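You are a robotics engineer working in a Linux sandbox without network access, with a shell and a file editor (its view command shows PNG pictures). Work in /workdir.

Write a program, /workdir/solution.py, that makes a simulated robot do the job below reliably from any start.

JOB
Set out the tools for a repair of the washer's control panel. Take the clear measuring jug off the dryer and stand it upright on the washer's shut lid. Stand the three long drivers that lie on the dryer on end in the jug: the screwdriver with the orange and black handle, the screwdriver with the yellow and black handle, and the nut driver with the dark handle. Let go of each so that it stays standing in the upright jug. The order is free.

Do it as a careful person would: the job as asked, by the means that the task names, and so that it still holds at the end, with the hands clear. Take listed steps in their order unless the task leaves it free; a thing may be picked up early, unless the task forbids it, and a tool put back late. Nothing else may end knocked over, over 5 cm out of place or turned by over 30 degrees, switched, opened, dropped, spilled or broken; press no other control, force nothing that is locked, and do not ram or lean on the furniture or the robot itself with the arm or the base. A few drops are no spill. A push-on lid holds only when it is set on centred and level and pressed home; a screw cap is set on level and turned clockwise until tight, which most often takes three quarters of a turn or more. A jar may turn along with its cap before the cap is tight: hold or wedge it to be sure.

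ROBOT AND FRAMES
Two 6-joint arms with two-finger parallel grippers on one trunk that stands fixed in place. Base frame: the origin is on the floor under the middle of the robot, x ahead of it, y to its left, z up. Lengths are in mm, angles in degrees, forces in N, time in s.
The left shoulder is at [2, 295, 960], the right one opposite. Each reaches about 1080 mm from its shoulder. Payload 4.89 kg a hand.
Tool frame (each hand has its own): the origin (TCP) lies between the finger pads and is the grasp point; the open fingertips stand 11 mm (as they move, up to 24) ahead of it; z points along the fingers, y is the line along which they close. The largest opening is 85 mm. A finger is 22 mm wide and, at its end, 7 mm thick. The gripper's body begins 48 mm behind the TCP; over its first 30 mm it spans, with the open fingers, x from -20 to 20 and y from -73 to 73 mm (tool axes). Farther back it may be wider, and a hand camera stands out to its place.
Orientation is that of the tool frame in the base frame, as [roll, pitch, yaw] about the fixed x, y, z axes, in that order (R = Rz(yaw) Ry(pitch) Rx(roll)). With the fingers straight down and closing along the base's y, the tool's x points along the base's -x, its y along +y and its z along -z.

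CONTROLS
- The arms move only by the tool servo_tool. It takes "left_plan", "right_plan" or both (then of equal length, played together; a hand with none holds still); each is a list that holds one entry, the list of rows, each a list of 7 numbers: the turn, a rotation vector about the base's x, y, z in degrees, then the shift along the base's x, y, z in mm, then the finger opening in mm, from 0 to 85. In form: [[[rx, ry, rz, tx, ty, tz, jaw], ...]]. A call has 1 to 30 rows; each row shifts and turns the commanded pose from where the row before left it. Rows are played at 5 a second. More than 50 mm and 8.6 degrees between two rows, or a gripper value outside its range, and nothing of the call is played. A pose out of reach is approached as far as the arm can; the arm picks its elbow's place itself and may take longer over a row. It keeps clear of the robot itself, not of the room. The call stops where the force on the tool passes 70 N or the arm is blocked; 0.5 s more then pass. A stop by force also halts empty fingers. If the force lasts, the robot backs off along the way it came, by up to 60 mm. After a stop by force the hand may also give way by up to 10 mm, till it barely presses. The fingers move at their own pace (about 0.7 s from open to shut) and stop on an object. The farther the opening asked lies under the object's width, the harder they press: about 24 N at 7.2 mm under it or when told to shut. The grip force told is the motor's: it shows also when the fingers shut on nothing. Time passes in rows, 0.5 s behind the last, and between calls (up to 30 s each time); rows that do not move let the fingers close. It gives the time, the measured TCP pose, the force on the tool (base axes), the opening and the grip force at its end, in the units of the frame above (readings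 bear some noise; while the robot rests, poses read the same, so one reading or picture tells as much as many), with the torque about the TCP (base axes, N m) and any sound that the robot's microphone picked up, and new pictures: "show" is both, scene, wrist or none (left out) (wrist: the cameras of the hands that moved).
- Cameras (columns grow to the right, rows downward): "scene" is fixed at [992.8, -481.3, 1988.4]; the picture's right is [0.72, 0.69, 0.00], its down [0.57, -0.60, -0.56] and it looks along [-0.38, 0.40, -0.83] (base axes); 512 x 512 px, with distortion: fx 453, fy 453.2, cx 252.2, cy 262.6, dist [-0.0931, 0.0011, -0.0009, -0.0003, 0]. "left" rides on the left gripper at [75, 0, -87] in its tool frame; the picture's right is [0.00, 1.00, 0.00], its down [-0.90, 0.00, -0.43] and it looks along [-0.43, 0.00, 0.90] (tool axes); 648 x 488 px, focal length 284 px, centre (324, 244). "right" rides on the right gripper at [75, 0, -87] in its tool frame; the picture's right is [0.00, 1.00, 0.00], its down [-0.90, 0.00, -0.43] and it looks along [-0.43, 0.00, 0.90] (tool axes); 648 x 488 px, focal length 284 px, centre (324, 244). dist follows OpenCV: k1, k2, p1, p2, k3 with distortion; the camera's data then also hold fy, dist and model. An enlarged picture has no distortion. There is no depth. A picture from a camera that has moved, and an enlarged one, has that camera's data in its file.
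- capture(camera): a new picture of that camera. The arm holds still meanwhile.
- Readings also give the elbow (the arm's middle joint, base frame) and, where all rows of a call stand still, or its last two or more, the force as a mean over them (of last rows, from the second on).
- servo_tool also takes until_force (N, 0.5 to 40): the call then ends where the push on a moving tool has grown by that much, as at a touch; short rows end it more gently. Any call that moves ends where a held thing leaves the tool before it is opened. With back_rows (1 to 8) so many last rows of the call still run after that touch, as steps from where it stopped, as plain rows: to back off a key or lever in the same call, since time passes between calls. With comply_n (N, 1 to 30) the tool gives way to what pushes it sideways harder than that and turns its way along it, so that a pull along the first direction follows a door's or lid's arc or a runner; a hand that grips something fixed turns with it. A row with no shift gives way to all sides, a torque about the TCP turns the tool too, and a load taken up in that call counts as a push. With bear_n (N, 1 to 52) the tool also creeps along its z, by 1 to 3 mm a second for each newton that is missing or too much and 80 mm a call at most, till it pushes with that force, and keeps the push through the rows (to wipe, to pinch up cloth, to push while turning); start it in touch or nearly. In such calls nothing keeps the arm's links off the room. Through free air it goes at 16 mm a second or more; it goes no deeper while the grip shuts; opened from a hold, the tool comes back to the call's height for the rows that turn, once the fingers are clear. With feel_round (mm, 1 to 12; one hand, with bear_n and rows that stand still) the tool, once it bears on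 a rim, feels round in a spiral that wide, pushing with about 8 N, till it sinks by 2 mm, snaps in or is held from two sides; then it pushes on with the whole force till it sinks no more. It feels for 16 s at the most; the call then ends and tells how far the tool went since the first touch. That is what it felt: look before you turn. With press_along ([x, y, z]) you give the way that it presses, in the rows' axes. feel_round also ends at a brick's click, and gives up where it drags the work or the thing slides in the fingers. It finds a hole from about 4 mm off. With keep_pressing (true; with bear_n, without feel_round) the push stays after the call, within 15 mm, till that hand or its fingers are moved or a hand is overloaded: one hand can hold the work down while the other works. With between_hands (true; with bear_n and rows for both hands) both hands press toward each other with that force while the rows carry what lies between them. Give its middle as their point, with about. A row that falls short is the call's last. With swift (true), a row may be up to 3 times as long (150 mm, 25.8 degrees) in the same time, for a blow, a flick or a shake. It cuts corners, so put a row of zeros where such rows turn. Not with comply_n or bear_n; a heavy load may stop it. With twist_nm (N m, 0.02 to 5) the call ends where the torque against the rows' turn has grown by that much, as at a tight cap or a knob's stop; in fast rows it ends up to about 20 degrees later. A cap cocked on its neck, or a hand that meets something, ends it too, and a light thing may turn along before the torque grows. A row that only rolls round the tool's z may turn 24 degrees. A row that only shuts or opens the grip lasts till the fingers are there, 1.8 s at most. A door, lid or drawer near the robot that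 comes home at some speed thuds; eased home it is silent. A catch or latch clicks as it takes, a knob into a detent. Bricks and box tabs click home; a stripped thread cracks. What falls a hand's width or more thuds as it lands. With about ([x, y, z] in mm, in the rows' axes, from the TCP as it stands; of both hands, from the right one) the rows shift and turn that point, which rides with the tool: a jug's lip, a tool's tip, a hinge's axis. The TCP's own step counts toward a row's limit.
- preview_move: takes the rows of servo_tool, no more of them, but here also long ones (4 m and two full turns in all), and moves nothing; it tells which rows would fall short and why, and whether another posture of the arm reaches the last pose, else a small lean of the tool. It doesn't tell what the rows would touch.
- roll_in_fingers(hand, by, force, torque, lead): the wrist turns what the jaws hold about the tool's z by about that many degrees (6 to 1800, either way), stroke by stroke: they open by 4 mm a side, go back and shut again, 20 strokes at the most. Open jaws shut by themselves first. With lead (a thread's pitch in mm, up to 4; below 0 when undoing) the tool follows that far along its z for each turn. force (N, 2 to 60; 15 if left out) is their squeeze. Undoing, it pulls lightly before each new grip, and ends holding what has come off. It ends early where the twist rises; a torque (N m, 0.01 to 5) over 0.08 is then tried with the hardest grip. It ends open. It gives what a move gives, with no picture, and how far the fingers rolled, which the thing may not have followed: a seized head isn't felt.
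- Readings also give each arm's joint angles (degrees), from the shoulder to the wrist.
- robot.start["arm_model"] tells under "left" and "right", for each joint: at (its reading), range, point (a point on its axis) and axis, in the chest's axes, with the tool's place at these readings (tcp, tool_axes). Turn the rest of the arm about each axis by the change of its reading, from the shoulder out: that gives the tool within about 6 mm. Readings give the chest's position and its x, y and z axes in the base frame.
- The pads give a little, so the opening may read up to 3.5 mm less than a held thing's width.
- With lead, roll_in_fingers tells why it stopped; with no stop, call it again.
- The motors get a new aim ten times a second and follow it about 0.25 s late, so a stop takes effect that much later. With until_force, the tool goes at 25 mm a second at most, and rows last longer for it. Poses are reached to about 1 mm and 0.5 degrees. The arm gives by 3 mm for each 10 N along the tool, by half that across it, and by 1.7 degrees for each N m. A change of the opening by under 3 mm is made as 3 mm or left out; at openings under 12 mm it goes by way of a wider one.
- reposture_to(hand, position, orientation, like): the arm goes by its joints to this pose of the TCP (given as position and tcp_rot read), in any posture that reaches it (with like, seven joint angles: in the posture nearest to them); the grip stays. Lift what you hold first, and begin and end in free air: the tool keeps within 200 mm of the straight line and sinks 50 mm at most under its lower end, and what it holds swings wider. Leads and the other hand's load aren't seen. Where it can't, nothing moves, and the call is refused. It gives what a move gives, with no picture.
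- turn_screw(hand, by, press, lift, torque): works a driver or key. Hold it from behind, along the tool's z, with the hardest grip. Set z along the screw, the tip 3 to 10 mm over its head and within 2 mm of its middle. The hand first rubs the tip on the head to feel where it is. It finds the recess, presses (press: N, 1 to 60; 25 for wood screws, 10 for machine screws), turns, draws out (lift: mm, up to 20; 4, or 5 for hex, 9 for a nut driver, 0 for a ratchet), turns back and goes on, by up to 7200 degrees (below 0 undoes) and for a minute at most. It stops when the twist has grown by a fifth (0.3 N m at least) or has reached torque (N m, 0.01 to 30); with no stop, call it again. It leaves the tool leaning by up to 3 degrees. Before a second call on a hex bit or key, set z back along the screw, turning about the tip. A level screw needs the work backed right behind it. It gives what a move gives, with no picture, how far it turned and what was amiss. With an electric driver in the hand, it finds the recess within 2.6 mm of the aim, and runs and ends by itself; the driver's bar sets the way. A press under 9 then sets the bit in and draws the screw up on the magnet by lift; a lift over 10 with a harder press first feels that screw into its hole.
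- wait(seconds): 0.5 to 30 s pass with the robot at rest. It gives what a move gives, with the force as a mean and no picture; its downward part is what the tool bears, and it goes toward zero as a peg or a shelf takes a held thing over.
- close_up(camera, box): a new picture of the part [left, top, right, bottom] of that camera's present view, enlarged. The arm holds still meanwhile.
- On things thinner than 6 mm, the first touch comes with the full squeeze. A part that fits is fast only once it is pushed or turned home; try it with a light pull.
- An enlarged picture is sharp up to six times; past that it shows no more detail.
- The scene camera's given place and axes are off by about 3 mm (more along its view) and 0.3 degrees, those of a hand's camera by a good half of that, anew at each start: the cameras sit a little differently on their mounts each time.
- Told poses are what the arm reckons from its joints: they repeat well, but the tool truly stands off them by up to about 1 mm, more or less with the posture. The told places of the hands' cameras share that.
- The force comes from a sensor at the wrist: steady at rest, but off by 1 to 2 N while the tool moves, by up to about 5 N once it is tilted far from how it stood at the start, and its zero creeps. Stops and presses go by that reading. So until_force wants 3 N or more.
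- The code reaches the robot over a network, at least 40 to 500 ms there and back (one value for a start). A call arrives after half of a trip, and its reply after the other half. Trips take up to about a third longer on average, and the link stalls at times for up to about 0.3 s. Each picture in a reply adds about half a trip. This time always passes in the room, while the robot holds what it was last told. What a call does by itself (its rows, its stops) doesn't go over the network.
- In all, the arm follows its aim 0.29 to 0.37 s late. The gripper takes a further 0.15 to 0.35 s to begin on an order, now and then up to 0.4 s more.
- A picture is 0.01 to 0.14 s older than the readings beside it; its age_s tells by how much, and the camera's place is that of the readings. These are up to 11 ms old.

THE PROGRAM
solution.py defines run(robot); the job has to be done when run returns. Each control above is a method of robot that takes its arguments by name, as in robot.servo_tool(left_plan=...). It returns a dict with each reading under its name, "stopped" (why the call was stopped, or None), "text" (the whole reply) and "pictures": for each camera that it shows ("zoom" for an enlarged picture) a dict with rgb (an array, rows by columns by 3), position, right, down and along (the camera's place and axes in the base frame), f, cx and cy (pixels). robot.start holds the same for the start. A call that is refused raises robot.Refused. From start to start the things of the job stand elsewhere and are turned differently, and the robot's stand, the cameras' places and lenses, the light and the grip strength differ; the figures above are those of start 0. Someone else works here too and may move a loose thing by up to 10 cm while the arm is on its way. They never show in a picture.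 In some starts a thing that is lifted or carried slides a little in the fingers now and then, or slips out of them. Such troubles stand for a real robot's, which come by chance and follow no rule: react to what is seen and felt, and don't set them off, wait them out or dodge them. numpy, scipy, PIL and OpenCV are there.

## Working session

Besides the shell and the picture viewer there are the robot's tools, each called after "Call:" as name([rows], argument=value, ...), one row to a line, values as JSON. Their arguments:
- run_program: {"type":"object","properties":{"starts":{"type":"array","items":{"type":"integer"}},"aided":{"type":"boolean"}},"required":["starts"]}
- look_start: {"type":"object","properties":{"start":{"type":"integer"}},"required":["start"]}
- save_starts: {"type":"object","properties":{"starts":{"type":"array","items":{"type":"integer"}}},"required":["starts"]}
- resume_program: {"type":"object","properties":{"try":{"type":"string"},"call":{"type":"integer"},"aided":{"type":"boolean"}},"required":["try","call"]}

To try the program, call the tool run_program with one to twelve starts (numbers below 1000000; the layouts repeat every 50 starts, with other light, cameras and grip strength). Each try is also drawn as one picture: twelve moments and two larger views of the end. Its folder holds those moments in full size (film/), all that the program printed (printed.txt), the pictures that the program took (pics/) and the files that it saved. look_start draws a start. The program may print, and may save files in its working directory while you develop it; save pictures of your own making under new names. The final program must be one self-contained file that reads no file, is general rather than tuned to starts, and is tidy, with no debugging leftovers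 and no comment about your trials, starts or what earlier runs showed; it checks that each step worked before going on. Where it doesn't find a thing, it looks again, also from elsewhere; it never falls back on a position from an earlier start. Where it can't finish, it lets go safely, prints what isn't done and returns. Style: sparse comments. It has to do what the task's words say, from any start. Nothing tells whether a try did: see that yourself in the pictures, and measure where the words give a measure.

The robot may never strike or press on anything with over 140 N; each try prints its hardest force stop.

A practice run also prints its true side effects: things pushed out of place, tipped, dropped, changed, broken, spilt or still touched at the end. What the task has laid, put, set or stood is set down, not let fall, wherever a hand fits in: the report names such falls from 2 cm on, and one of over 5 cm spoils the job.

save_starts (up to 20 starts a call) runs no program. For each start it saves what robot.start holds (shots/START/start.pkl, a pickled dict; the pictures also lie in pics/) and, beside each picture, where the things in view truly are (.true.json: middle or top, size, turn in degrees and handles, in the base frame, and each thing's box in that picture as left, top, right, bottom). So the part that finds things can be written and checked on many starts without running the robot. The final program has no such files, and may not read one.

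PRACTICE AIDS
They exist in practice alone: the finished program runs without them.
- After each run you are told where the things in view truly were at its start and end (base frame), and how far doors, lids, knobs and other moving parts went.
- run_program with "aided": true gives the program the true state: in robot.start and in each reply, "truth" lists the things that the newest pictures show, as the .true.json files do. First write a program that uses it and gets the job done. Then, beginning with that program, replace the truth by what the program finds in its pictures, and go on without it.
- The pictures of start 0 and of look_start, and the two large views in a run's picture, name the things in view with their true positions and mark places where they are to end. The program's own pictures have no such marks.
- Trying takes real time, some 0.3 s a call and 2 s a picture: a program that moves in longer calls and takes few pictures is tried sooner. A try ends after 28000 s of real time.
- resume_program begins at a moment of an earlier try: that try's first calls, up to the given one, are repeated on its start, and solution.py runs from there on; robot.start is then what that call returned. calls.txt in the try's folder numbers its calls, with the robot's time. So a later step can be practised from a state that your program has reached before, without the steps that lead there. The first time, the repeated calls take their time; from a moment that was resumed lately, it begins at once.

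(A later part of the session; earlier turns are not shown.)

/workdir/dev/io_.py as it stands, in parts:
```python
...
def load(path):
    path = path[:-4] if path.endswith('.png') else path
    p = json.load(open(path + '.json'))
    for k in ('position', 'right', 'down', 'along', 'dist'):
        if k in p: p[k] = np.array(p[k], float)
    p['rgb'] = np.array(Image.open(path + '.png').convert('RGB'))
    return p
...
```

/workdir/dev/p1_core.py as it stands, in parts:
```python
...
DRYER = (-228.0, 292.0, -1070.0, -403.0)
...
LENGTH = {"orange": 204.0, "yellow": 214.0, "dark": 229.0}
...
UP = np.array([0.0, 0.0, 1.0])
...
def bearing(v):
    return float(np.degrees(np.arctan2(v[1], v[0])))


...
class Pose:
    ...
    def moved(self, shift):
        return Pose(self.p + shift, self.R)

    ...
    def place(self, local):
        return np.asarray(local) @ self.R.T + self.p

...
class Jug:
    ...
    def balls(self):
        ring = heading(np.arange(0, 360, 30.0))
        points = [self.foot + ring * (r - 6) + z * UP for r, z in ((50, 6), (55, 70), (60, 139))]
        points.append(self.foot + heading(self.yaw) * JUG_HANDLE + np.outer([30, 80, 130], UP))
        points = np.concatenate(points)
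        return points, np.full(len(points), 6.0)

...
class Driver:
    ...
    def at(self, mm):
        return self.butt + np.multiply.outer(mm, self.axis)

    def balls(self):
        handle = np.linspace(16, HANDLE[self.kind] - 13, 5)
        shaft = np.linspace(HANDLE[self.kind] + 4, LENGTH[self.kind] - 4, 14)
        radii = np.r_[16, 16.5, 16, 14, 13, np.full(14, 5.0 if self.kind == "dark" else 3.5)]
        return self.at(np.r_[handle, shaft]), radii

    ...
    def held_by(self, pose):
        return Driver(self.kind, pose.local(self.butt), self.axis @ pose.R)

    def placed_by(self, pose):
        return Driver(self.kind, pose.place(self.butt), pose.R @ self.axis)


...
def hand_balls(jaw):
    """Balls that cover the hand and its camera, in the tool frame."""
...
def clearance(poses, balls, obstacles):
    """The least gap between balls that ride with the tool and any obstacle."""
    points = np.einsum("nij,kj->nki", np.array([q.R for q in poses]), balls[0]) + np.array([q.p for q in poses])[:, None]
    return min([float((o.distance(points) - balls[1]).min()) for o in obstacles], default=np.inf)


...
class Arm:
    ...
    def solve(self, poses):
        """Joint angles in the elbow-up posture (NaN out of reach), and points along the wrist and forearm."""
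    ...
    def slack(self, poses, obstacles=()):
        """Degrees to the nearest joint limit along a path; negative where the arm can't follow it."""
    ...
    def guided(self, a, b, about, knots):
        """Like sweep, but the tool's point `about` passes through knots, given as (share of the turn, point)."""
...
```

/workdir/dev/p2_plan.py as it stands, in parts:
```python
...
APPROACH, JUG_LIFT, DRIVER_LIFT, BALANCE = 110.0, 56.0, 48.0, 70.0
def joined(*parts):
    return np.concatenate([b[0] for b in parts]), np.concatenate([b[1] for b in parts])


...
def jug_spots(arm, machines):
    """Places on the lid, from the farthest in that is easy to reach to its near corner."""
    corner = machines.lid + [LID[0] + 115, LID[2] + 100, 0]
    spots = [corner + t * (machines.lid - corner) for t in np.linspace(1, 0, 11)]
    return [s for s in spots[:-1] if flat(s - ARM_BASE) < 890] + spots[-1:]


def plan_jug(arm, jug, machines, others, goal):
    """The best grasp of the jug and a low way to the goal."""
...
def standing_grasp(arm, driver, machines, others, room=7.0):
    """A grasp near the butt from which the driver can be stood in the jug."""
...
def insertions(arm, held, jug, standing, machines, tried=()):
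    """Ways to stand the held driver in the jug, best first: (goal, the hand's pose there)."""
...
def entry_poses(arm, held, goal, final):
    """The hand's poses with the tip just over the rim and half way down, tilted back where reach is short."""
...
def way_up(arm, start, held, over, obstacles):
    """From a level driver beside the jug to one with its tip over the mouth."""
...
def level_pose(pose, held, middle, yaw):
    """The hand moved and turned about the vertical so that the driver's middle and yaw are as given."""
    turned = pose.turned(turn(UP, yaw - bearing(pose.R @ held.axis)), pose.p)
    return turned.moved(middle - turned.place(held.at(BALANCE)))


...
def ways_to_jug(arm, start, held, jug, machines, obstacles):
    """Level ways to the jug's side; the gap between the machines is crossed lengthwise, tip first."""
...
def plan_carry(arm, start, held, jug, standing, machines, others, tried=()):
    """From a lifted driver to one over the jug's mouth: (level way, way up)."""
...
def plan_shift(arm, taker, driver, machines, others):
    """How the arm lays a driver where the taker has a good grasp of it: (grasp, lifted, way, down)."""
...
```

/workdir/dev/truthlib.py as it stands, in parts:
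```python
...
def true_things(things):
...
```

```bash
cd /workdir/dev && cat p2_plan.py && cat t2.py && cat truthlib.py
```

```text
# ---------------------------------------------------------------- planning

JUG_JAW, DRIVER_JAW, RELEASE_JAW = 50.0, 60.0, 48.0
APPROACH, JUG_LIFT, DRIVER_LIFT, BALANCE = 110.0, 56.0, 48.0, 70.0


def joined(*parts):
    return np.concatenate([b[0] for b in parts]), np.concatenate([b[1] for b in parts])


def carried(thing, pose):
    points, radii = thing.balls()
    return pose.local(points), radii


def rim_grasp(jug, where, sense, pitch, camera):
    """One finger inside and one outside the wall, pointing down and along it."""
    out, along = heading(where), sense * heading(where + 90)
    rise = unit(UP + out * (JUG_RIM - JUG_FOOT) / JUG_H)
    z = -np.cos(np.radians(pitch)) * rise + np.sin(np.radians(pitch)) * along
    pads = jug.foot + (JUG_RIM - 3) * out + JUG_H * UP - 21 * rise
    return Pose(pads - 5 * z, frame(z, camera * along))


def jug_spots(arm, machines):
    """Places on the lid, from the farthest in that is easy to reach to its near corner."""
    corner = machines.lid + [LID[0] + 115, LID[2] + 100, 0]
    spots = [corner + t * (machines.lid - corner) for t in np.linspace(1, 0, 11)]
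    return [s for s in spots[:-1] if flat(s - ARM_BASE) < 890] + spots[-1:]


def plan_jug(arm, jug, machines, others, goal):
    """The best grasp of the jug and a low way to the goal."""
    hand, options = hand_balls(JUG_JAW), []
    for off, side, sense, pitch, camera in product((55, 70, 85, 100, 115, 128), (-1, 1), (-1, 1),
                                                   (15, 25, 33, 40, 47, 55), (-1, 1)):
        grasp = rim_grasp(jug, jug.yaw + side * off, sense, pitch, camera)
        ends = [grasp.backed(APPROACH), grasp, grasp.moved(JUG_LIFT * UP)]
        slack = arm.slack(ends, [machines])
        if slack > 0:
            gap = min(clearance(ends[:2], hand, [machines] + others), clearance(ends[:2], hand, [jug]) + 6)
            if gap > 8:
                options.append((min(gap, 22) + min(slack, 12) - abs(off - 88) / 5 - pitch / 4 - 4 * camera, grasp))
    for _, grasp in sorted(options, key=lambda o: -o[0]):
        load = joined(hand_balls(5), carried(jug, grasp))
        foot = grasp.local(jug.foot)
        lifted = grasp.moved((DRYER_Z + JUG_LIFT - jug.foot[2]) * UP if jug.foot[2] < LID_Z - 5 else 25 * UP)
        away = lifted.moved([-np.clip(jug.foot[0] - machines.lid[0] - 130, 0, 110), 0, 0])
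        for off in (0, -15, 15, -30, 30, -45, 45):
            spin = wrap(bearing(goal - arm.base) + off - bearing(grasp.R[:, 2]))
            down = grasp.turned(turn(UP, spin), jug.foot).moved(goal - jug.foot)
            above = down.moved([0, 0, lifted.p[2] - down.p[2]])
            path = line(lifted, away, 20) + line(away, above, 24, foot, spin)
            if arm.slack([lifted] + path + [down, down.backed(APPROACH)], [machines]) > 3 and \
                    clearance(path, load, [machines]) > min(10, clearance([lifted], load, [machines]) - 1):
                return grasp, lifted, path, down
    return None


def driver_grasp(driver, at, tilt, camera=1, roll=0.0):
    """Across the handle, the fingers leaning towards the tip by tilt and the camera on the tip's side (1) or not."""
    along = heading(driver.yaw)
    z = turn(along, roll) @ (np.sin(np.radians(tilt)) * along - np.cos(np.radians(tilt)) * UP)
    R = frame(z, camera * along)
    top = driver.butt[2] - 17.5
    lowest = fingertip(32) * -z[2] + 11 * abs(R[2, 0]) + 22 * abs(R[2, 1])
    point = driver.at(at)
    return Pose(point - z * (top + 3.0 + lowest - point[2]) / -z[2], R)


def pick_gap(arm, grasp, machines, others):
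    """Room for the hand on its way to a lying driver, or -1 where the arm can't go."""
    ends = [grasp.backed(APPROACH), grasp.backed(40), grasp]
    if arm.slack(ends + [grasp.moved((DRIVER_LIFT + 18) * UP)], [machines]) <= 0:
        return -1.0
    points, radii = hand_balls(DRIVER_JAW)
    body = points[:, 2] < -45
    if clearance(ends, (points[body], radii[body]), [machines]) < 12:
        return -1.0
    return clearance(ends, (points, radii), others)


def standing_grasp(arm, driver, machines, others, room=7.0):
    """A grasp near the butt from which the driver can be stood in the jug."""
    for tilt in (43, 36, 29):
        grasp = driver_grasp(driver, 31, tilt)
        if pick_gap(arm, grasp, machines, others) > room:
            return grasp
    return None


def hand_for(held, goal, azimuth):
    """The hand's pose, pointing towards azimuth, that puts the held driver at the goal."""
    R = frame(goal.axis, heading(azimuth)) @ frame(held.axis, UP).T
    return Pose(goal.tip - R @ held.tip, R)


def leaning(kind, jug, towards, back, aside, share):
    """A driver with its tip on the jug's floor, leaning by a share of the way to the rim."""
    depth = JUG_H - JUG_FLOOR
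    reach = np.sqrt((JUG_RIM - 3) ** 2 - aside ** 2) + back
    lean = share * (np.arctan2(reach, depth) - np.arcsin(19.5 / np.hypot(reach, depth)))
    up = np.cos(lean) * UP + np.sin(lean) * heading(towards)
    tip = jug.foot + JUG_FLOOR * UP - back * heading(towards) + aside * heading(towards + 90)
    return Driver(kind, tip + LENGTH[kind] * up, -up)


def entry_length(goal):
    return (JUG_H + 22) / -goal.axis[2]


def insertions(arm, held, jug, standing, machines, tried=()):
    """Ways to stand the held driver in the jug, best first: (goal, the hand's pose there)."""
    ahead = bearing(jug.foot - arm.base)
    hand, (points, radii) = hand_balls(RELEASE_JAW), held.balls()
    options = []
    for towards, back, aside, share in product(range(-165, 181, 15), (22, 8), (0, -14, 14), (1.0, 0.5)):
        goal = leaning(held.kind, jug, ahead + towards, back, aside, share)
        if any(flat(goal.tip - t.tip) < 12 and flat(goal.butt - t.butt) < 30 for t in tried):
            continue
        way = np.concatenate([goal.balls()[0] - s * goal.axis for s in (0, 50, 100, entry_length(goal))])
        gap = min([(o.distance(way) - np.tile(radii, 4)).min() for o in standing], default=20.0)
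        merit = min(gap, 12) * 1.5 + 70 * share + back / 8 - abs(aside) / 7
        if len(standing) < 2:
            merit -= abs(abs(towards) - 62) / 5
        if gap > -4:
            options.append((merit, goal))
    ranked = []
    for merit, goal in sorted(options, key=lambda o: -o[0]):
        if len(ranked) > 150:
            break
        for off in (0, -18, 18, -36, 36, -54, 54):
            final = hand_for(held, goal, ahead + off)
            ends = [final.moved(-goal.axis * 90), final, final.backed(40), final.backed(90)]
            slack = arm.slack(ends, [machines])
            if slack > 0:
                gap = min(clearance(ends, hand, standing + [machines]), clearance(ends, hand, [jug]) + 4)
                if gap > 2:
                    ranked.append((merit + min(gap, 18) * 1.5 + min(slack, 8) - abs(off) / 9, goal, final))
    return [(goal, final) for _, goal, final in sorted(ranked, key=lambda o: -o[0])]


def entry_poses(arm, held, goal, final):
    """The hand's poses with the tip just over the rim and half way down, tilted back where reach is short."""
    mouth = final.moved(-goal.axis * entry_length(goal))
    tip = mouth.place(held.tip)
    sideways = np.cross(final.R[:, 2], UP)
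    for tilt in (0, 8, 16, 24, 32, 40):
        over = mouth.turned(turn(sideways, tilt), tip)
        path = line(over, final.moved(-goal.axis * 80), 14, held.tip)
        if arm.slack([over] + path) > 2:
            return over, path + line(path[-1], final.moved(-goal.axis * 14), 12)
    return None, None


def way_up(arm, start, held, over, obstacles):
    """From a level driver beside the jug to one with its tip over the mouth."""
    load, middle = joined(hand_balls(32), held.balls()), held.at(BALANCE)
    here, there = start.place(middle), over.place(middle)
    need = min(12.0, clearance([start, over], load, obstacles) - 1)
    for extra, along, share in product((0, 35, 70), (0.4, 0.15), (0.8, 0.95, 0.6)):
        beside = np.r_[(here + along * (there - here))[:2], there[2] + extra - 10]
        knots = [(share, beside)] + [(1.0, there + extra * UP)] * (extra > 0)
        path = arm.guided(start, over, middle, knots)
        if arm.slack([start] + path, obstacles) > 0 and clearance(path, load, obstacles) > need:
            return path
    return None


def level_pose(pose, held, middle, yaw):
    """The hand moved and turned about the vertical so that the driver's middle and yaw are as given."""
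    turned = pose.turned(turn(UP, yaw - bearing(pose.R @ held.axis)), pose.p)
    return turned.moved(middle - turned.place(held.at(BALANCE)))


def level_way(arm, start, held, keys, machines, obstacles):
    """A way on to the key poses that keeps the driver level, and turns it only well inside a machine's top."""
    load, middle = joined(hand_balls(32), held.balls()), held.at(BALANCE)
    need = min(8.0, clearance([start, keys[-1]], load, obstacles + [machines]) - 1)
    here, there = start.place(middle), keys[0].place(middle)
    extent = LID if machines.inside(there, WASHER) > 0 else DRYER
    spots = [machines.lid + [x, y, there[2] - LID_Z] for x in extent[0] + np.array([85, 150, 220])
             for y in np.linspace(extent[2] + 90, extent[3] - 90, 5)]
    spots.sort(key=lambda s: flat(s - here) + flat(s - there))
    spin = wrap(bearing(keys[0].R @ held.axis) - bearing(start.R @ held.axis))
    onward = [q for a, b in zip(keys, keys[1:]) for q in line(a, b, 30)]
    if arm.slack(keys + onward[::-1], obstacles + [machines]) <= 0 or \
            clearance(keys + onward, load, obstacles + [machines]) < need:
        return None
    roll = arm.solve([start, keys[0]])[0][:, 5]
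    total = min((spin, spin - 360, spin + 360), key=lambda a: abs(a * arm.mirror[1] + roll[1] - roll[0]))
    for spot in [None] + spots:
        first = start.moved((machines.within(np.r_[here[:2], there[2]], extent, 70) if spot is None else spot) - here)
        second = first if spot is None else first.turned(turn(UP, total), spot)
        legs = [(start, first, 0.0), (first, keys[0], total)] if spot is None else \
            [(start, first, 0.0), (first, second, total), (second, keys[0], 0.0)]
        path = [q for a, b, angle in legs for q in line(a, b, 30, middle, angle)]
        if arm.slack([start] + path, obstacles + [machines]) > 0 and clearance(path, load, obstacles + [machines]) > need:
            return path + onward
    return None


def ways_to_jug(arm, start, held, jug, machines, obstacles):
    """Level ways to the jug's side; the gap between the machines is crossed lengthwise, tip first."""
    here = start.place(held.at(BALANCE))
    if here[1] > machines.lid[1] + WASHER[2]:
        yield [start]
    for yaw, dx in ((112, -35), (68, 55), (90, 110), (90, 0), (112, 0), (68, 10), (90, -100), (68, 100)):
        keys = [np.array([jug.foot[0] + dx, machines.lid[1] + y, max(here[2], DRYER_Z + 13 + DRIVER_LIFT)])
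                for y in (DRYER[3] - 60, WASHER[2] + 30)]
        keys = [level_pose(start, held, key, yaw) for key in keys]
        if clearance(keys[1:], held.balls(), [jug]) > 18 and keys[0].place(held.at(BALANCE))[0] > machines.lid[0] + DRYER[0] + 60:
            path = level_way(arm, start, held, keys[here[1] > machines.lid[1] + DRYER[3] - 20:], machines, obstacles)
            if path:
                yield path


def plan_carry(arm, start, held, jug, standing, machines, others, tried=()):
    """From a lifted driver to one over the jug's mouth: (level way, way up)."""
    entries = []
    for goal, final in insertions(arm, held, jug, standing, machines, tried)[:40]:
        over, down = entry_poses(arm, held, goal, final)
        if over and clearance(down, held.balls(), standing) > -4:
            entries.append((goal, final, over, down))
            if len(entries) == 6:
                break
    levels = list(ways_to_jug(arm, start, held, jug, machines, others)) if entries else []
    for (goal, final, over, down), level in product(entries, sorted(levels, key=len)):
        up = way_up(arm, level[-1], held, over, [machines, jug] + standing)
        if up:
            return goal, final, level, up, down
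    return None


def shifting_grasps(arm, driver, machines, others):
    """Grasps near the driver's centre of mass, for laying it down elsewhere."""
    options = []
    for at, tilt, camera, roll in product((62, 40), (0, -14, 14, -28, 28, -42, 42), (1, -1), (0, -13, 13)):
        if tilt * camera > -30:
            grasp = driver_grasp(driver, at, tilt, camera, roll)
            gap = pick_gap(arm, grasp, machines, others)
            if gap > 0:
                slack = arm.slack([grasp.moved(60 * UP)])
                options.append((min(gap, 14) * 2 + min(slack, 10) - abs(tilt) / 7 - abs(roll) + at / 5, grasp))
    return [grasp for _, grasp in sorted(options, key=lambda o: -o[0])]


def plan_shift(arm, taker, driver, machines, others):
    """How the arm lays a driver where the taker has a good grasp of it: (grasp, lifted, way, down)."""
    here, places = driver.at(BALANCE), []
    for extent, top in ((DRYER, DRYER_Z), (LID, LID_Z)):
        crossing = (here[1] > machines.lid[1] + WASHER[2] - 30) != (top == LID_Z)
        for dx, dy, yaw in product(np.arange(extent[0] + 80, extent[1] - 80, 50), np.arange(extent[2] + 70, extent[3] - 60, 50),
                                   range(60, 151, 15)):
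            x, y, _ = machines.lid + [dx, dy, 0] - BALANCE * heading(yaw)
            goal = Driver.lying(driver.kind, x, y, yaw, top)
            points = goal.balls()[0]
            if machines.inside(points[:5], extent).min() > 55 and machines.inside(points, extent).min() > 10 and \
                    all(o.distance(points).min() > 35 for o in others):
                cost = flat(goal.at(BALANCE) - here) + abs(wrap(yaw - driver.yaw)) + abs(yaw - 90) + 400 * crossing
                places.append((cost, goal))
    grasps, goals = shifting_grasps(arm, driver, machines, others)[:10], 0
    for _, goal in sorted(places, key=lambda o: o[0]) if grasps else []:
        retake = driver_grasp(goal, 31, 43)
        if taker.slack([retake.moved(70 * UP), retake.backed(APPROACH)]) < 12 or pick_gap(taker, retake, machines, others) < 25:
            continue
        for grasp in grasps:
            held = driver.held_by(grasp)
            down = level_pose(grasp, held, goal.at(BALANCE), goal.yaw)
            if pick_gap(arm, down, machines, others) > 15:
                lifted = grasp.moved((DRIVER_LIFT + max(0.0, min(down.p[2] - grasp.p[2], 20.0))) * UP)
                above = down.moved([0, 0, lifted.p[2] - down.p[2]])
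                path = level_way(arm, lifted, held, [above], machines, others)
                if path:
                    return grasp, lifted, path, down
        goals += 1
        if goals == 60:
            break
    return None
for f in ('p1_core.py','p2_plan.py','truthlib.py'): exec(open(f).read())
import pickle,time,json,sys
np.set_printoptions(suppress=True,precision=0)
for s in range(30):
    d = pickle.load(open(f'/workdir/shots/{s}/start.pkl', 'rb'))
    T=true_things(json.load(open(f'/workdir/shots/{s}/pics/000_scene.true.json'))['things'])
    arm=Arm(None,'right',d); M=T['machines']; t0=time.time()
    ds=[T[k] for k in LENGTH]
    goal=jug_spots(arm,M)[0]
    pj=plan_jug(arm,T['jug'],M,ds,goal)
    if pj is None: print(s,'NO JUG PLAN'); continue
    g=pj[0]; spin=bearing(pj[3].R[:,2])-bearing(g.R[:,2])
    txt=f"{s} goal {goal-M.lid} r={flat(goal-arm.base):.0f} pitch {np.degrees(np.arccos(-g.R[2,2])):.0f} off {wrap(bearing(g.p-T['jug'].foot)-T['jug'].yaw):.0f} cam {g.R[2,0]:.1f}|"
    jug=Jug(goal,T['jug'].yaw+spin); standing=[]
    for D in ds:
        oth=[o for o in ds if o is not D and o.kind not in [x.kind for x in standing]]+[jug]+standing
        g=standing_grasp(arm,D,M,oth)
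        if g is None:
            ps=plan_shift(arm,arm,D,M,oth)
            if ps is None: txt+=' NOSHIFT'; continue
            D=D.held_by(ps[0]).placed_by(ps[3]); g=standing_grasp(arm,D,M,oth); txt+=f' shift{len(ps[2])}'
        held=D.held_by(g); pe=plan_carry(arm,g.moved(DRIVER_LIFT*UP),held,jug,standing,M,oth)
        txt+=f" t{np.degrees(np.arccos(-g.R[2,2])):.0f}"
        if pe is None: txt+=' NOENTRY'; continue
        txt+=f" lw{len(pe[2])} y{bearing(pe[2][-1].R@held.axis):.0f} up{len(pe[3])}"
        G=pe[0]; ah=bearing(jug.foot-arm.base)
        txt+=f" a{wrap(bearing(-G.axis)-ah):.0f} l{np.degrees(np.arccos(-G.axis[2])):.0f} c{clearance([pe[1]],hand_balls(48),standing+[jug]):.0f}/{min(99,clearance(pe[4]+[pe[1]],held.balls(),standing)):.0f} |"
        standing.append(G)
    print(txt,f'{time.time()-t0:.1f}s')
KIND = {'cross screwdriver': 'orange', 'flat screwdriver': 'yellow', 'nut driver': 'dark'}
def true_things(things):
    out = {}
    for t in things:
        c = np.array(t['centre'], float)
        if t['name'] == 'washer lid': out['machines'] = Machines(np.array([c[0], c[1] + 1, LID_Z]))
        elif t['name'] == 'measuring jug':
            f = c - 14 * heading(t['yaw']); f[2] = t['foot_top_z'][0]; out['jug'] = Jug(f, t['yaw']); out['jug_tilt'] = t['tilt']
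        elif t['name'] in KIND:
            k = KIND[t['name']]
            if t['foot_top_z'][1] - t['foot_top_z'][0] < 50:
                b = c - LENGTH[k] / 2 * heading(t['yaw']); out[k] = Driver.lying(k, b[0], b[1], t['yaw'], DRYER_Z if c[2] < 997 else c[2] - 15)
            else:
                a = unit(c - t['handles'][0]); out[k] = Driver(k, c - a * LENGTH[k] / 2, a)
        elif 'soap' in t['name']:
            h = heading(t['yaw']); out['soap'] = Clutter(c - 20 * h, c + 20 * h, 34)
    return out
```

```bash
cd /workdir/dev && cat exec_aided.py && cat io_.py
```

```text
import json
def look_from(point, target, up_hint):
    R = frame(target - point, up_hint) @ turn([0, 1, 0], 8)
    return Pose(point - R @ [75, 0, -87], R)

def project(pic, P):
    d = np.asarray(P, float) - pic['position']
    z = d @ pic['along']; x = d @ pic['right'] / z; y = d @ pic['down'] / z
    return np.stack([pic['f']*x + pic['cx'], pic.get('fy', pic['f'])*y + pic['cy']], -1)

def run(robot):
    np.set_printoptions(suppress=True, precision=1)
    LOG = []
    try: run2(robot, LOG)
    finally: json.dump(LOG, open('log.json', 'w'))

def run2(robot, LOG):
    rd = dict(robot.start); R, L = Arm(robot, 'right', rd), Arm(robot, 'left', rd)
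    T = true_things(rd['truth']); M = T['machines']; raw = {t['name']: t for t in rd['truth']}; last = dict(rd['pictures'])
    def note(r):
        T.update(true_things(r['truth'])); raw.update({t['name']: t for t in r['truth']})
    def keep(tag, cam, r, key):
        note(r); p = r['pictures'][key]
        LOG.append(dict(tag=tag, cam=cam, key=key, position=list(p['position']), cx=p['cx'], f=p['f'], age=p['age_s'], truth=list(raw.values()), seen=[t['name'] for t in r['truth']],
                        **{s: [rd[s + '_position'], rd[s + '_tcp_rot'], rd[s + '_grip_width']] for s in ('left', 'right')}))
    def snap(tag, *cams):
        for c in cams:
            r = robot.capture(camera=c); keep(tag, c, r, c); last[c] = r['pictures'][c]
    def zoom(tag, cam, point, size):
        p = last[cam]; u, v = project(p, point); h = size * p['f'] / ((point - p['position']) @ p['along'])
        H, W = p['rgb'].shape[:2]
        box = [int(max(u - h, 0)), int(max(v - h, 0)), int(min(u + h, W)), int(min(v + h, H))]
        if box[2] > box[0] + 20 and box[3] > box[1] + 20: keep(tag, cam, robot.close_up(camera=cam, box=box), 'zoom')
    def show(tag, a=R, st=None):
        note(rd)
        print(tag, 't', rd['t'], 'stop', st and st[:150], 'w', a.width, 'F', a.force, [l for l in rd['text'].split('\n') if not l.startswith(('left', 'right', 'chest', 't:', 'stopped'))])
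        return st
    def travel(a, goal, jaw, obst):
        start = a.pose
        for up in (0, 60, 120, 180):
            k = [start, start.moved(up * UP - 0.4 * up * unit((start.p - a.base) * [1, 1, 0])), goal.moved(up * UP - 0.4 * up * unit((goal.p - a.base) * [1, 1, 0])), goal]
            if np.isnan(a.solve(k)[0]).any(): continue
            path = [q for u, v in zip(k, k[1:]) for q in a.sweep(u, v)]
            if clearance(path, hand_balls(85), obst) > min(30, clearance([start, goal], hand_balls(85), obst) - 3):
                st = a.play(path, jaw)
                if st: show('travel', a, st)
                note(rd); return
        raise Trouble('no way')
    def obst(skip=None):
        return [T[k] for k in ('jug', 'soap', *LENGTH) if k in T and k != skip]
    def where():
        return {n: np.array(t['centre']) for n, t in raw.items()}
    seen = where()
    def moved(tag, *but):
        now = where()
        for n in now:
            if n in seen and np.linalg.norm(now[n] - seen[n]) > 6 and not any(b == KIND.get(n) or b in n for b in but):
                print('!!MOVED', tag, n, seen[n], now[n], raw[n].get('yaw'), raw[n].get('tilt'), 'tcp', R.pose.p, rd['t'])
        seen.update(now)
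    def carry(tag, path, name):
        """play in parts and watch the thing in the tool frame"""
        note(rd); ref = R.pose.local(raw[name]['centre'])
        for i in range(0, len(path), 8):
            st = R.play(path[i:i + 8]); note(rd)
            now = R.pose.local(raw[name]['centre'])
            if st or np.linalg.norm(now - ref) > 3.5:
                print('!!SLID', tag, name, i, len(path), now - ref, raw[name]['centre'], raw[name]['tilt'], 'tcp', R.pose.p); show(tag, R, st); ref = now
                snap('slid', 'right', 'left')
                if st or R.width < 1.5: return False
        return True
    travel(L, Pose(np.array([500., 420, 1360]), aim(0, 15)), 85, [M]); snap('survey', 'left')
    travel(R, Pose(np.array([500., -250, 1360]), aim(0, 15)), 85, [M]); snap('survey', 'right', 'scene'); moved('survey')
    def overview():
        travel(R, Pose(np.array([M.lid[0] - 185, M.lid[1] - 735, 1400]), aim(0, 13)), 85, [M] + obst()); snap('overview', 'right'); moved('overview')
    overview()
    travel(R, Pose(np.array([M.lid[0] - 30, M.lid[1] - 680, 1350]), aim(0, 24)), 85, [M]); snap('back', 'right'); moved('back')
    zoom('jugzoom', 'right', T['jug'].foot + 70 * UP, 130); zoom('jugzoom', 'scene', T['jug'].foot + 70 * UP, 130)
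    goal = jug_spots(R, M)[0]
    eye = goal + [-90, 330, 420]
    travel(L, look_from(eye, goal + 130 * UP, eye - goal), 85, [M]); snap('empty', 'left')
    for attempt in range(6):
        J = T['jug']
        if T['jug_tilt'] > 10: print('JUG FELL'); return
        if M.inside(J.foot, LID) > 55: break
        grasp, lifted, path, down = plan_jug(R, J, M, obst('jug'), goal)
        travel(R, grasp.backed(APPROACH), JUG_JAW, [M] + obst()); snap('prejug', 'right'); moved('prejug')
        if flat(T['jug'].foot - J.foot) > 4: continue
        st = R.play(line(R.pose, grasp, 12), until_force=8); note(rd); moved('injug')
        if st or flat(T['jug'].foot - J.foot) > 8:
            show('in', R, st); R.play(line(R.pose, R.pose.backed(APPROACH), 15)); continue
        R.grip(0, 4); show('shut jug')
        if carry('jug', line(R.pose, lifted, 10) + path, 'measuring jug'):
            snap('jugheld', 'right', 'left')
            R.play(line(R.pose, down.moved(14 * UP), 6))
            st = R.play(line(R.pose, down.moved(-10 * UP), 1.2), until_force=4); print('dz', R.pose.p - down.p, bool(st))
        R.grip(JUG_JAW)
        R.play(line(R.pose, R.pose.backed(APPROACH), 15)); snap('jugset', 'right', 'left'); print(T['jug'], T['jug_tilt']); moved('jugset', 'jug')
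        zoom('jugsetzoom', 'left', T['jug'].foot + 90 * UP, 170)
    standing = []
    for k in LENGTH:
        name = [n for n in KIND if KIND[n] == k][0]
        for attempt in range(6):
            oth = obst(k); D = T[k]
            g = standing_grasp(R, D, M, oth); ps = None
            if g is None:
                ps = plan_shift(R, R, D, M, oth); g = ps[0]
            travel(R, g.backed(APPROACH), DRIVER_JAW, [M] + obst()); snap('pre_' + k, 'right'); moved('pre ' + k)
            if flat(T[k].butt - D.butt) > 4: continue
            R.play(line(R.pose, g.backed(25), 20))
            st = R.play(line(R.pose, g, 5), until_force=8); note(rd); moved('in ' + k)
            if st or flat(T[k].butt - D.butt) > 8:
                show('in', R, st); R.play(line(R.pose, R.pose.backed(APPROACH), 15)); continue
            R.grip(0, 4); show('shut ' + k)
            held = D.held_by(g); lift = line(R.pose, g.moved(DRIVER_LIFT * UP), 10)
            def lost():
                R.grip(DRIVER_JAW); R.play(line(R.pose, R.pose.backed(60), 20)); moved('lost'); overview(); snap('lost', 'left', 'scene')
            if ps:
                if not carry('shift', lift + ps[2], name): lost(); continue
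                R.play(line(R.pose, ps[3].moved(8 * UP), 10))
                R.play(line(R.pose, ps[3].moved(-3 * UP), 1.2), until_force=4); print('shift dz', R.pose.p - ps[3].p)
                R.grip(DRIVER_JAW); R.play(line(R.pose, R.pose.backed(APPROACH), 20)); snap('shifted_' + k, 'right'); moved('shifted', k); continue
            for w in waiting_poses(R, g, held, T['jug']):
                lw = level_way(R, lift[-1], w, held, M, oth)
                if lw and plan_entry(R, w, held, T['jug'], [T[s] for s in standing], M): break
            if not carry('level', lift + lw, name): lost(); continue
            snap('wait_' + k, 'right', 'left'); moved('wait', k)
            G, final, up, dn = plan_entry(R, R.pose, held, T['jug'], [T[s] for s in standing], M)
            if not carry('up', up, name): lost(); continue
            snap('mouth_' + k, 'right', 'left'); moved('mouth', k)
            if not carry('down', dn, name): lost(); continue
            st = R.play(line(R.pose, final.moved(G.axis * 12), 1.2), until_force=3.5); print('short', round((final.p - R.pose.p) @ G.axis, 1), bool(st))
            snap('bottom_' + k, 'left')
            R.grip(RELEASE_JAW, 4); show('open')
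            R.play(line(R.pose, R.pose.backed(90), 12)); snap('stood_' + k, 'right', 'left'); moved('stood', k)
            zoom('stoodzoom_' + k, 'left', T['jug'].foot + 110 * UP, 170)
            standing.append(k)
            print('   plan lean', round(np.degrees(np.arccos(-G.axis[2]))), round(bearing(-G.axis)), 'is', [(s, round(np.degrees(np.arccos(-T[s].axis[2]))), round(bearing(-T[s].axis))) for s in standing], T['jug'].foot, T['jug_tilt'])
            break
        if k == 'orange': overview()
    overview(); snap('end', 'left', 'scene')
import json, numpy as np, cv2
from PIL import Image
def load(path):
    path = path[:-4] if path.endswith('.png') else path
    p = json.load(open(path + '.json'))
    for k in ('position', 'right', 'down', 'along', 'dist'):
        if k in p: p[k] = np.array(p[k], float)
    p['rgb'] = np.array(Image.open(path + '.png').convert('RGB'))
    return p
def project(pic, P):
    d = np.asarray(P, float) - pic['position']
    z = d @ pic['along']; x = d @ pic['right'] / z; y = d @ pic['down'] / z
    if 'dist' in pic:
        k1, k2, p1, p2, k3 = pic['dist']; r = x*x + y*y; g = 1 + r*(k1 + r*(k2 + r*k3))
        x, y = x*g + 2*p1*x*y + p2*(r + 2*x*x), y*g + p1*(r + 2*y*y) + 2*p2*x*y
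    return np.stack([pic['f']*x + pic['cx'], pic.get('fy', pic['f'])*y + pic['cy']], -1)
def rect(pic, o, a, b, na, nb, s):
    u, v = np.meshgrid(np.arange(na)*s, np.arange(nb)*s)
    P = np.asarray(o, float) + u[..., None]*np.asarray(a, float) + v[..., None]*np.asarray(b, float)
    m = (project(pic, P) - 0.5).astype(np.float32)
    return cv2.remap(pic['rgb'], m[..., 0], m[..., 1], cv2.INTER_LINEAR)
def gridded(im, x0, y0, s, step, sy=1):
    im = im.copy()
    for x in range(int(np.ceil(x0/step))*step, int(x0 + im.shape[1]*s), step):
        c = int(round((x - x0)/s)); im[::4, min(c, im.shape[1]-1)] = (0, 0, 255); cv2.putText(im, str(x), (c+1, 10), 0, .35, (255, 0, 0))
    for k in range(-200, 200):
        y = k*step; c = int(round((y - y0)*sy/s))
        if 0 <= c < im.shape[0]: im[c, ::4] = (0, 0, 255); cv2.putText(im, str(y), (1, c-1), 0, .35, (255, 0, 0))
    return im
def lid_true(s):
    t=json.load(open(f'/workdir/shots/{s}/pics/000_scene.true.json'))
    return np.array([x for x in t['things'] if x['name']=='washer lid'][0]['centre'])*[1,1,0]+[0,1,0]
```

```bash
cd /workdir/dev && sed -i 's/keys\[here\[1\] > machines.lid\[1\] + DRYER\[3\] - 20:\]/keys[int(here[1] > machines.lid[1] + DRYER[3] - 20):]/' p2_plan.py && time python3 t2.py
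```

```text
0 goal [ -80. -178.    0.] r=880 pitch 25 off 72 cam -0.4| t43 lw14 y112 up21 a-60 l17 c11/99 | shift15 t43 lw12 y112 up26 a75 l17 c18/18 | t29 lw26 y112 up23 a-150 l22 c25/12 | 1.0s
1 goal [ -80. -178.    0.] r=950 pitch 33 off 88 cam -0.5| t43 lw64 y112 up21 a-90 l18 c9/99 | t43 lw16 y112 up31 a90 l22 c13/6 | t36 lw24 y112 up23 a-150 l22 c22/-1 | 0.8s
2 goal [ -48. -107.    0.] r=878 pitch 15 off -84 cam -0.3| shift33 t43 lw10 y68 up33 a60 l17 c11/99 | t43 lw38 y112 up21 a-75 l17 c18/18 | t36 lw22 y112 up26 a150 l22 c25/12 | 0.8s
3 goal [ -64. -142.    0.] r=875 pitch 15 off -86 cam -0.3| shift17 t43 lw16 y68 up25 a-60 l17 c11/99 | t36 lw36 y112 up26 a60 l17 c16/16 | t43 lw33 y112 up24 a-165 l22 c28/12 | 0.9s
4 goal [ -48. -107.    0.] r=878 pitch 15 off -84 cam -0.3| shift10 t43 lw11 y68 up34 a60 l17 c11/99 | t43 lw43 y112 up21 a-75 l17 c18/18 | t43 lw42 y112 up26 a150 l22 c26/12 | 0.8s
5 goal [-32. -71.   0.] r=878 pitch 15 off 86 cam -0.3| t29 lw36 y112 up28 a60 l17 c9/99 | t43 lw13 y112 up21 a-75 l17 c18/18 | t43 lw20 y90 up28 a150 l22 c26/12 | 0.6s
6 goal [ -48. -107.    0.] r=876 pitch 15 off -84 cam -0.3| shift21 t43 lw14 y90 up32 a60 l17 c11/99 | t43 lw32 y112 up21 a-75 l17 c18/18 | t29 lw26 y112 up26 a150 l22 c25/12 | 0.8s
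7 goal [ -64. -142.    0.] r=878 pitch 15 off 86 cam -0.3| t43 lw34 y112 up21 a-60 l17 c11/99 | shift10 t43 lw10 y90 up28 a75 l17 c18/18 | t43 lw19 y90 up24 a-150 l22 c26/12 | 0.8s
8 goal [ -64. -142.    0.] r=878 pitch 25 off -87 cam -0.4| shift16 t43 lw15 y68 up25 a-60 l17 c11/99 | t43 lw15 y112 up31 a75 l17 c18/18 | t43 lw25 y112 up23 a-150 l22 c26/12 | 0.8s
9 goal [ -48. -107.    0.] r=878 pitch 25 off 83 cam -0.4| shift15 t43 lw15 y90 up33 a60 l17 c11/99 | shift23 t43 lw10 y90 up24 a-75 l17 c18/18 | t43 lw14 y90 up28 a150 l22 c26/12 | 0.9s
10 goal [ -48. -107.    0.] r=878 pitch 25 off -98 cam -0.4| t43 lw11 y68 up33 a60 l17 c11/99 | t43 lw10 y112 up21 a-75 l17 c18/18 | t36 lw24 y112 up26 a150 l22 c25/12 | 0.6s
11 goal [ -48. -107.    0.] r=878 pitch 15 off 99 cam -0.3| t43 lw40 y112 up27 a60 l17 c11/99 | t43 lw20 y112 up21 a-75 l17 c18/18 | t43 lw16 y90 up28 a150 l22 c26/12 | 0.6s
12 goal [ -48. -107.    0.] r=878 pitch 15 off 84 cam -0.3| shift8 t43 lw12 y68 up26 a-60 l17 c11/99 | t43 lw14 y112 up28 a75 l17 c18/18 | t43 lw28 y112 up23 a-150 l22 c26/12 | 0.9s
13 goal [ -80. -178.    0.] r=950 pitch 33 off -97 cam -0.5| shift17 t43 lw11 y68 up23 a-90 l17 c11/99 | t43 NOENTRY t43 NOENTRY 5.9s
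14 goal [ -80. -178.    0.] r=960 pitch 33 off -88 cam -0.5| t43 lw16 y112 up27 a90 l17 c10/99 | t43 lw50 y112 up22 a-105 l17 c19/20 | t43 lw23 y112 up25 a-180 l17 c27/7 | 1.1s
15 goal [ -48. -107.    0.] r=878 pitch 25 off 87 cam -0.4| shift32 t43 lw11 y90 up33 a60 l17 c11/99 | t43 lw40 y112 up21 a-75 l17 c18/18 | t43 lw32 y112 up26 a150 l22 c26/12 | 0.8s
16 goal [ -64. -142.    0.] r=878 pitch 15 off -99 cam -0.3| t43 lw39 y112 up21 a-60 l17 c11/99 | t43 lw11 y112 up31 a75 l17 c18/18 | t43 lw23 y90 up24 a-150 l22 c26/12 | 0.6s
17 goal [ -80. -178.    0.] r=874 pitch 25 off 98 cam -0.4| t43 lw61 y68 up23 a-60 l17 c11/99 | t43 NOENTRY t43 NOENTRY 4.6s
18 goal [ -80. -178.    0.] r=874 pitch 25 off -83 cam -0.4| shift29 t43 lw11 y68 up23 a-60 l17 c11/99 | shift34 t43 NOENTRY t43 NOENTRY 5.3s
19 goal [ -80. -178.    0.] r=960 pitch 33 off -88 cam -0.5| shift25 t43 lw14 y112 up27 a90 l17 c10/99 | shift23 t43 lw10 y112 up22 a-105 l17 c19/20 | t43 lw21 y112 up25 a-180 l17 c27/7 | 1.2s
20 goal [-32. -71.   0.] r=878 pitch 15 off -84 cam -0.3| t43 NOENTRY t43 lw27 y112 up21 a-60 l17 c20/99 | t43 lw29 y112 up34 a75 l22 c26/12 | 0.9s
21 goal [-32. -71.   0.] r=878 pitch 15 off -86 cam -0.3| t43 lw13 y68 up31 a60 l17 c11/99 | t43 lw14 y112 up21 a-75 l17 c18/18 | t43 lw21 y68 up32 a150 l22 c26/12 | 0.6s
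22 goal [ -48. -107.    0.] r=878 pitch 15 off 86 cam -0.3| t43 lw16 y68 up33 a60 l17 c11/99 | t43 lw18 y68 up25 a-75 l17 c18/18 | t43 lw16 y68 up33 a150 l22 c26/12 | 1.0s
23 goal [ -48. -107.    0.] r=878 pitch 15 off 84 cam -0.3| t29 lw38 y90 up29 a60 l17 c9/99 | shift16 t43 lw12 y112 up21 a-75 l17 c18/18 | t43 lw33 y112 up29 a150 l22 c26/12 | 0.8s
24 goal [ -48. -107.    0.] r=878 pitch 15 off 86 cam -0.3| shift20 t43 lw12 y90 up33 a60 l17 c11/99 | shift10 t43 lw17 y90 up24 a-75 l17 c18/18 | t43 lw38 y112 up26 a150 l22 c26/12 | 1.0s
25 goal [ -48. -107.    0.] r=878 pitch 15 off -86 cam -0.3| t43 lw55 y112 up27 a60 l17 c11/99 | shift24 t43 lw10 y90 up24 a-75 l17 c18/18 | t43 lw12 y112 up26 a150 l22 c26/12 | 0.8s
26 goal [ -48. -107.    0.] r=876 pitch 25 off 87 cam -0.4| shift11 t43 lw10 y112 up27 a60 l17 c11/99 | t43 lw21 y68 up25 a-75 l17 c18/18 | t43 lw19 y90 up27 a150 l22 c26/12 | 0.9s
27 goal [ -64. -142.    0.] r=875 pitch 15 off 84 cam -0.3| t36 lw49 y68 up25 a-60 l17 c10/99 | t43 NOENTRY t43 NOENTRY 4.6s
28 goal [ -48. -107.    0.] r=878 pitch 15 off 86 cam -0.3| t43 lw39 y112 up21 a-60 l17 c11/99 | t43 lw16 y112 up28 a75 l17 c18/18 | t43 lw24 y68 up30 a-150 l22 c26/12 | 0.8s
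29 goal [ -80. -178.    0.] r=880 pitch 15 off -84 cam -0.3| shift13 t43 lw13 y68 up27 a-75 l17 c11/99 | t43 NOENTRY t43 NOENTRY 4.7s
real	0m46.385s
user	0m46.480s
sys	0m0.060s
```

```bash
cd /workdir/dev && cat > t3.py <<'EOF'
for f in ('p1_core.py','p2_plan.py','truthlib.py'): exec(open(f).read())
import pickle,time,json,sys
np.set_printoptions(suppress=True,precision=0)
for s in map(int,sys.argv[1:]):
    d = pickle.load(open(f'/workdir/shots/{s}/start.pkl', 'rb'))
    T=true_things(json.load(open(f'/workdir/shots/{s}/pics/000_scene.true.json'))['things'])
    arm=Arm(None,'right',d); M=T['machines']; t0=time.time()
    ds=[T[k] for k in LENGTH]
    goal=jug_spots(arm,M)[0]
    pj=plan_jug(arm,T['jug'],M,ds,goal)
    g=pj[0]; spin=bearing(pj[3].R[:,2])-bearing(g.R[:,2])
    jug=Jug(goal,T['jug'].yaw+spin); standing=[]
    print(s,'lid',M.lid,'jug',jug)
    for D in ds:
        oth=[o for o in ds if o is not D and o.kind not in [x.kind for x in standing]]+[jug]+standing
        g=standing_grasp(arm,D,M,oth)
        if g is None:
            ps=plan_shift(arm,arm,D,M,oth)
            D=D.held_by(ps[0]).placed_by(ps[3]); g=standing_grasp(arm,D,M,oth)
        held=D.held_by(g); start=g.moved(DRIVER_LIFT*UP); pe=plan_carry(arm,start,held,jug,standing,M,oth)
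        if pe is None:
            ins=insertions(arm,held,jug,standing,M)
            ent=[entry_poses(arm,held,a,b) for a,b in ins[:40]]
            lv=list(ways_to_jug(arm,start,held,jug,M,oth))
            print('  ',D.kind,'insertions',len(ins),'entries',sum(e[0] is not None for e in ent),'levels',len(lv), D.butt, D.yaw)
            for l in lv: print('     level end',l[-1].place(held.at(BALANCE)),bearing(l[-1].R@held.axis), arm.solve(l[-1:])[0])
            continue
        standing.append(pe[0])
EOF
python3 t3.py 13 17 18 20 27 29
```

```text
13 lid [733. 500. 992.] jug Jug(foot=array([653., 322., 992.]), yaw=-112.58385214162581)
   yellow insertions 151 entries 40 levels 3 [643. -56. 990.] -85.0
     level end [ 708.  190. 1033.] 68.0 [[ 25.  34.  77. 146.  62. 146.]]
     level end [ 763.  190. 1033.] 90.0 [[ 20.  47.  51. 116.  50. 116.]]
     level end [ 753.  190. 1033.] 68.0 [[ 23.  39.  69. 141.  61. 144.]]
   dark insertions 152 entries 40 levels 3 [ 486. -380.  990.] -29.999999999999996
     level end [ 708.  190. 1033.] 68.0 [[ 25.  34.  77. 146.  62. 146.]]
     level end [ 763.  190. 1033.] 89.99999999999999 [[ 20.  47.  51. 116.  50. 116.]]
     level end [ 753.  190. 1033.] 68.0 [[ 23.  39.  69. 141.  61. 144.]]
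17 lid [733. 400. 992.] jug Jug(foot=array([653., 222., 992.]), yaw=208.87884413584328)
   yellow insertions 156 entries 40 levels 3 [ 674. -464.  990.] 79.0
     level end [ 708.   90. 1033.] 68.0 [[ 17.  27.  88. 145.  58. 138.]]
     level end [ 763.   90. 1033.] 90.0 [[ 13.  39.  63. 114.  48. 107.]]
     level end [ 753.   90. 1033.] 68.0 [[ 16.  32.  80. 142.  57. 137.]]
   dark insertions 151 entries 39 levels 3 [ 600. -319.  990.] -111.0
     level end [ 708.   90. 1033.] 68.0 [[ 17.  27.  88. 145.  58. 138.]]
     level end [ 763.   90. 1033.] 90.00000000000001 [[ 13.  39.  63. 114.  48. 107.]]
     level end [ 753.   90. 1033.] 68.0 [[ 16.  32.  80. 142.  57. 137.]]
18 lid [733. 400. 992.] jug Jug(foot=array([653., 222., 992.]), yaw=-129.3346799149537)
   yellow insertions 156 entries 40 levels 3 [ 650. -211.  990.] 60.00000000000001
     level end [ 708.   90. 1033.] 68.0 [[ 17.  27.  88. 145.  58. 138.]]
     level end [ 763.   90. 1033.] 90.0 [[ 13.  39.  63. 114.  48. 107.]]
     level end [ 753.   90. 1033.] 68.0 [[ 16.  32.  80. 142.  57. 137.]]
   dark insertions 151 entries 39 levels 3 [ 516. -223.  990.] 74.0
     level end [ 708.   90. 1033.] 68.0 [[ 17.  27.  88. 145.  58. 138.]]
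     level end [ 763.   90. 1033.] 90.0 [[ 13.  39.  63. 114.  48. 107.]]
     level end [ 753.   90. 1033.] 68.0 [[ 16.  32.  80. 142.  57. 137.]]
20 lid [683. 300. 992.] jug Jug(foot=array([651., 229., 992.]), yaw=-107.92989011858006)
   orange insertions 152 entries 40 levels 0 [ 677. -112.  990.] -3.0000000000000004
27 lid [733. 350. 992.] jug Jug(foot=array([669., 208., 992.]), yaw=201.46084558656563)
   yellow insertions 155 entries 40 levels 3 [ 587. -377.  990.] 84.0
     level end [ 724.   40. 1033.] 68.0 [[ 12.  25.  90. 143.  56. 133.]]
     level end [ 779.   40. 1033.] 90.0 [[  9.  39.  63. 110.  48. 102.]]
     level end [ 769.   40. 1033.] 68.0 [[ 11.  30.  82. 139.  55. 132.]]
   dark insertions 151 entries 39 levels 3 [ 536. -196.  990.] -90.0
     level end [ 724.   40. 1033.] 68.0 [[ 12.  25.  90. 143.  56. 133.]]
     level end [ 779.   40. 1033.] 90.0 [[  9.  39.  63. 110.  48. 102.]]
     level end [ 769.   40. 1033.] 68.0 [[ 11.  30.  82. 139.  55. 132.]]
29 lid [683. 450. 992.] jug Jug(foot=array([603., 272., 992.]), yaw=-103.71975246209257)
   yellow insertions 152 entries 39 levels 3 [ 588. -316.  990.] -80.0
     level end [ 658.  140. 1033.] 68.0 [[ 23.  25.  91. 150.  61. 144.]]
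     level end [ 713.  140. 1033.] 90.00000000000001 [[ 17.  36.  69. 121.  49. 113.]]
     level end [ 703.  140. 1033.] 68.0 [[ 21.  30.  84. 146.  60. 142.]]
   dark insertions 156 entries 40 levels 3 [ 509. -137.  990.] -87.0
     level end [ 658.  140. 1033.] 68.0 [[ 23.  25.  91. 150.  61. 144.]]
     level end [ 713.  140. 1033.] 90.00000000000001 [[ 17.  36.  69. 121.  49. 113.]]
     level end [ 703.  140. 1033.] 68.0 [[ 21.  30.  84. 146.  60. 142.]]
```

```bash
cd /workdir/dev && python3 - <<'EOF'
s=open('p2_plan.py').read()
s=s.replace("keys[int(here[1] > machines.lid[1] + DRYER[3] - 20):]","keys")
old=s[s.index("def way_up("):s.index("def level_pose(")]
new='''def way_up(arm, start, held, over, obstacles, wide=False):
    """From a level driver beside the jug to one with its tip over the mouth."""
    load, middle = joined(hand_balls(32), held.balls()), held.at(BALANCE)
    here, there = start.place(middle), over.place(middle)
    need = min(12.0, clearance([start, over], load, obstacles) - 1)
    choices = product((70, 110, 150), (0.0, -0.3), (0.2, 0.5, 0.8)) if wide else product((0, 35, 70), (0.4, 0.15), (0.8, 0.95, 0.6))
    for extra, along, share in choices:
        beside = np.r_[(here + along * (there - here))[:2], there[2] + extra - 10]
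        knots = [(share, beside)] + [(1.0, there + extra * UP)] * (extra > 0)
        path = arm.guided(start, over, middle, knots)
        if arm.slack([start] + path, obstacles) > 0 and clearance(path, load, obstacles) > need:
            return path
    return None


'''
s=s.replace(old,new)
s=s.replace('''    for (goal, final, over, down), level in product(entries, sorted(levels, key=len)):
        up = way_up(arm, level[-1], held, over, [machines, jug] + standing)''','''    for wide, (goal, final, over, down), level in product((False, True), entries, sorted(levels, key=len)):
        up = way_up(arm, level[-1], held, over, [machines, jug] + standing, wide)''')
open('p2_plan.py','w').write(s)
EOF
time python3 t2.py | grep -n "NO\|^13\|^17\|^18\|^20\|^27\|^29"
```

```text
14:13 goal [ -80. -178.    0.] r=950 pitch 33 off -97 cam -0.5| shift17 t43 lw11 y68 up23 a-90 l17 c11/99 | t43 NOENTRY t43 NOENTRY 9.9s
18:17 goal [ -80. -178.    0.] r=874 pitch 25 off 98 cam -0.4| t43 lw61 y68 up23 a-60 l17 c11/99 | t43 NOENTRY t43 lw35 y68 up40 a75 l22 c26/12 | 6.6s
19:18 goal [ -80. -178.    0.] r=874 pitch 25 off -83 cam -0.4| shift29 t43 lw11 y68 up23 a-60 l17 c11/99 | shift34 t43 NOENTRY t43 lw14 y68 up40 a75 l22 c26/12 | 7.4s
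21:20 goal [-32. -71.   0.] r=878 pitch 15 off -84 cam -0.3| t43 lw52 y112 up27 a60 l17 c11/99 | t43 lw27 y112 up21 a-75 l17 c18/18 | t43 lw29 y112 up26 a150 l22 c26/12 | 0.7s
28:27 goal [ -64. -142.    0.] r=875 pitch 15 off 84 cam -0.3| t36 lw49 y68 up25 a-60 l17 c10/99 | t43 NOENTRY t43 lw45 y90 up43 a75 l22 c26/12 | 6.8s
30:29 goal [ -80. -178.    0.] r=880 pitch 15 off -84 cam -0.3| shift13 t43 lw13 y68 up27 a-75 l17 c11/99 | t43 lw40 y68 up39 a90 l17 c18/20 | t43 lw39 y68 up28 a-150 l22 c26/9 | 4.6s
real	0m57.781s
user	0m57.847s
sys	0m0.095s
```

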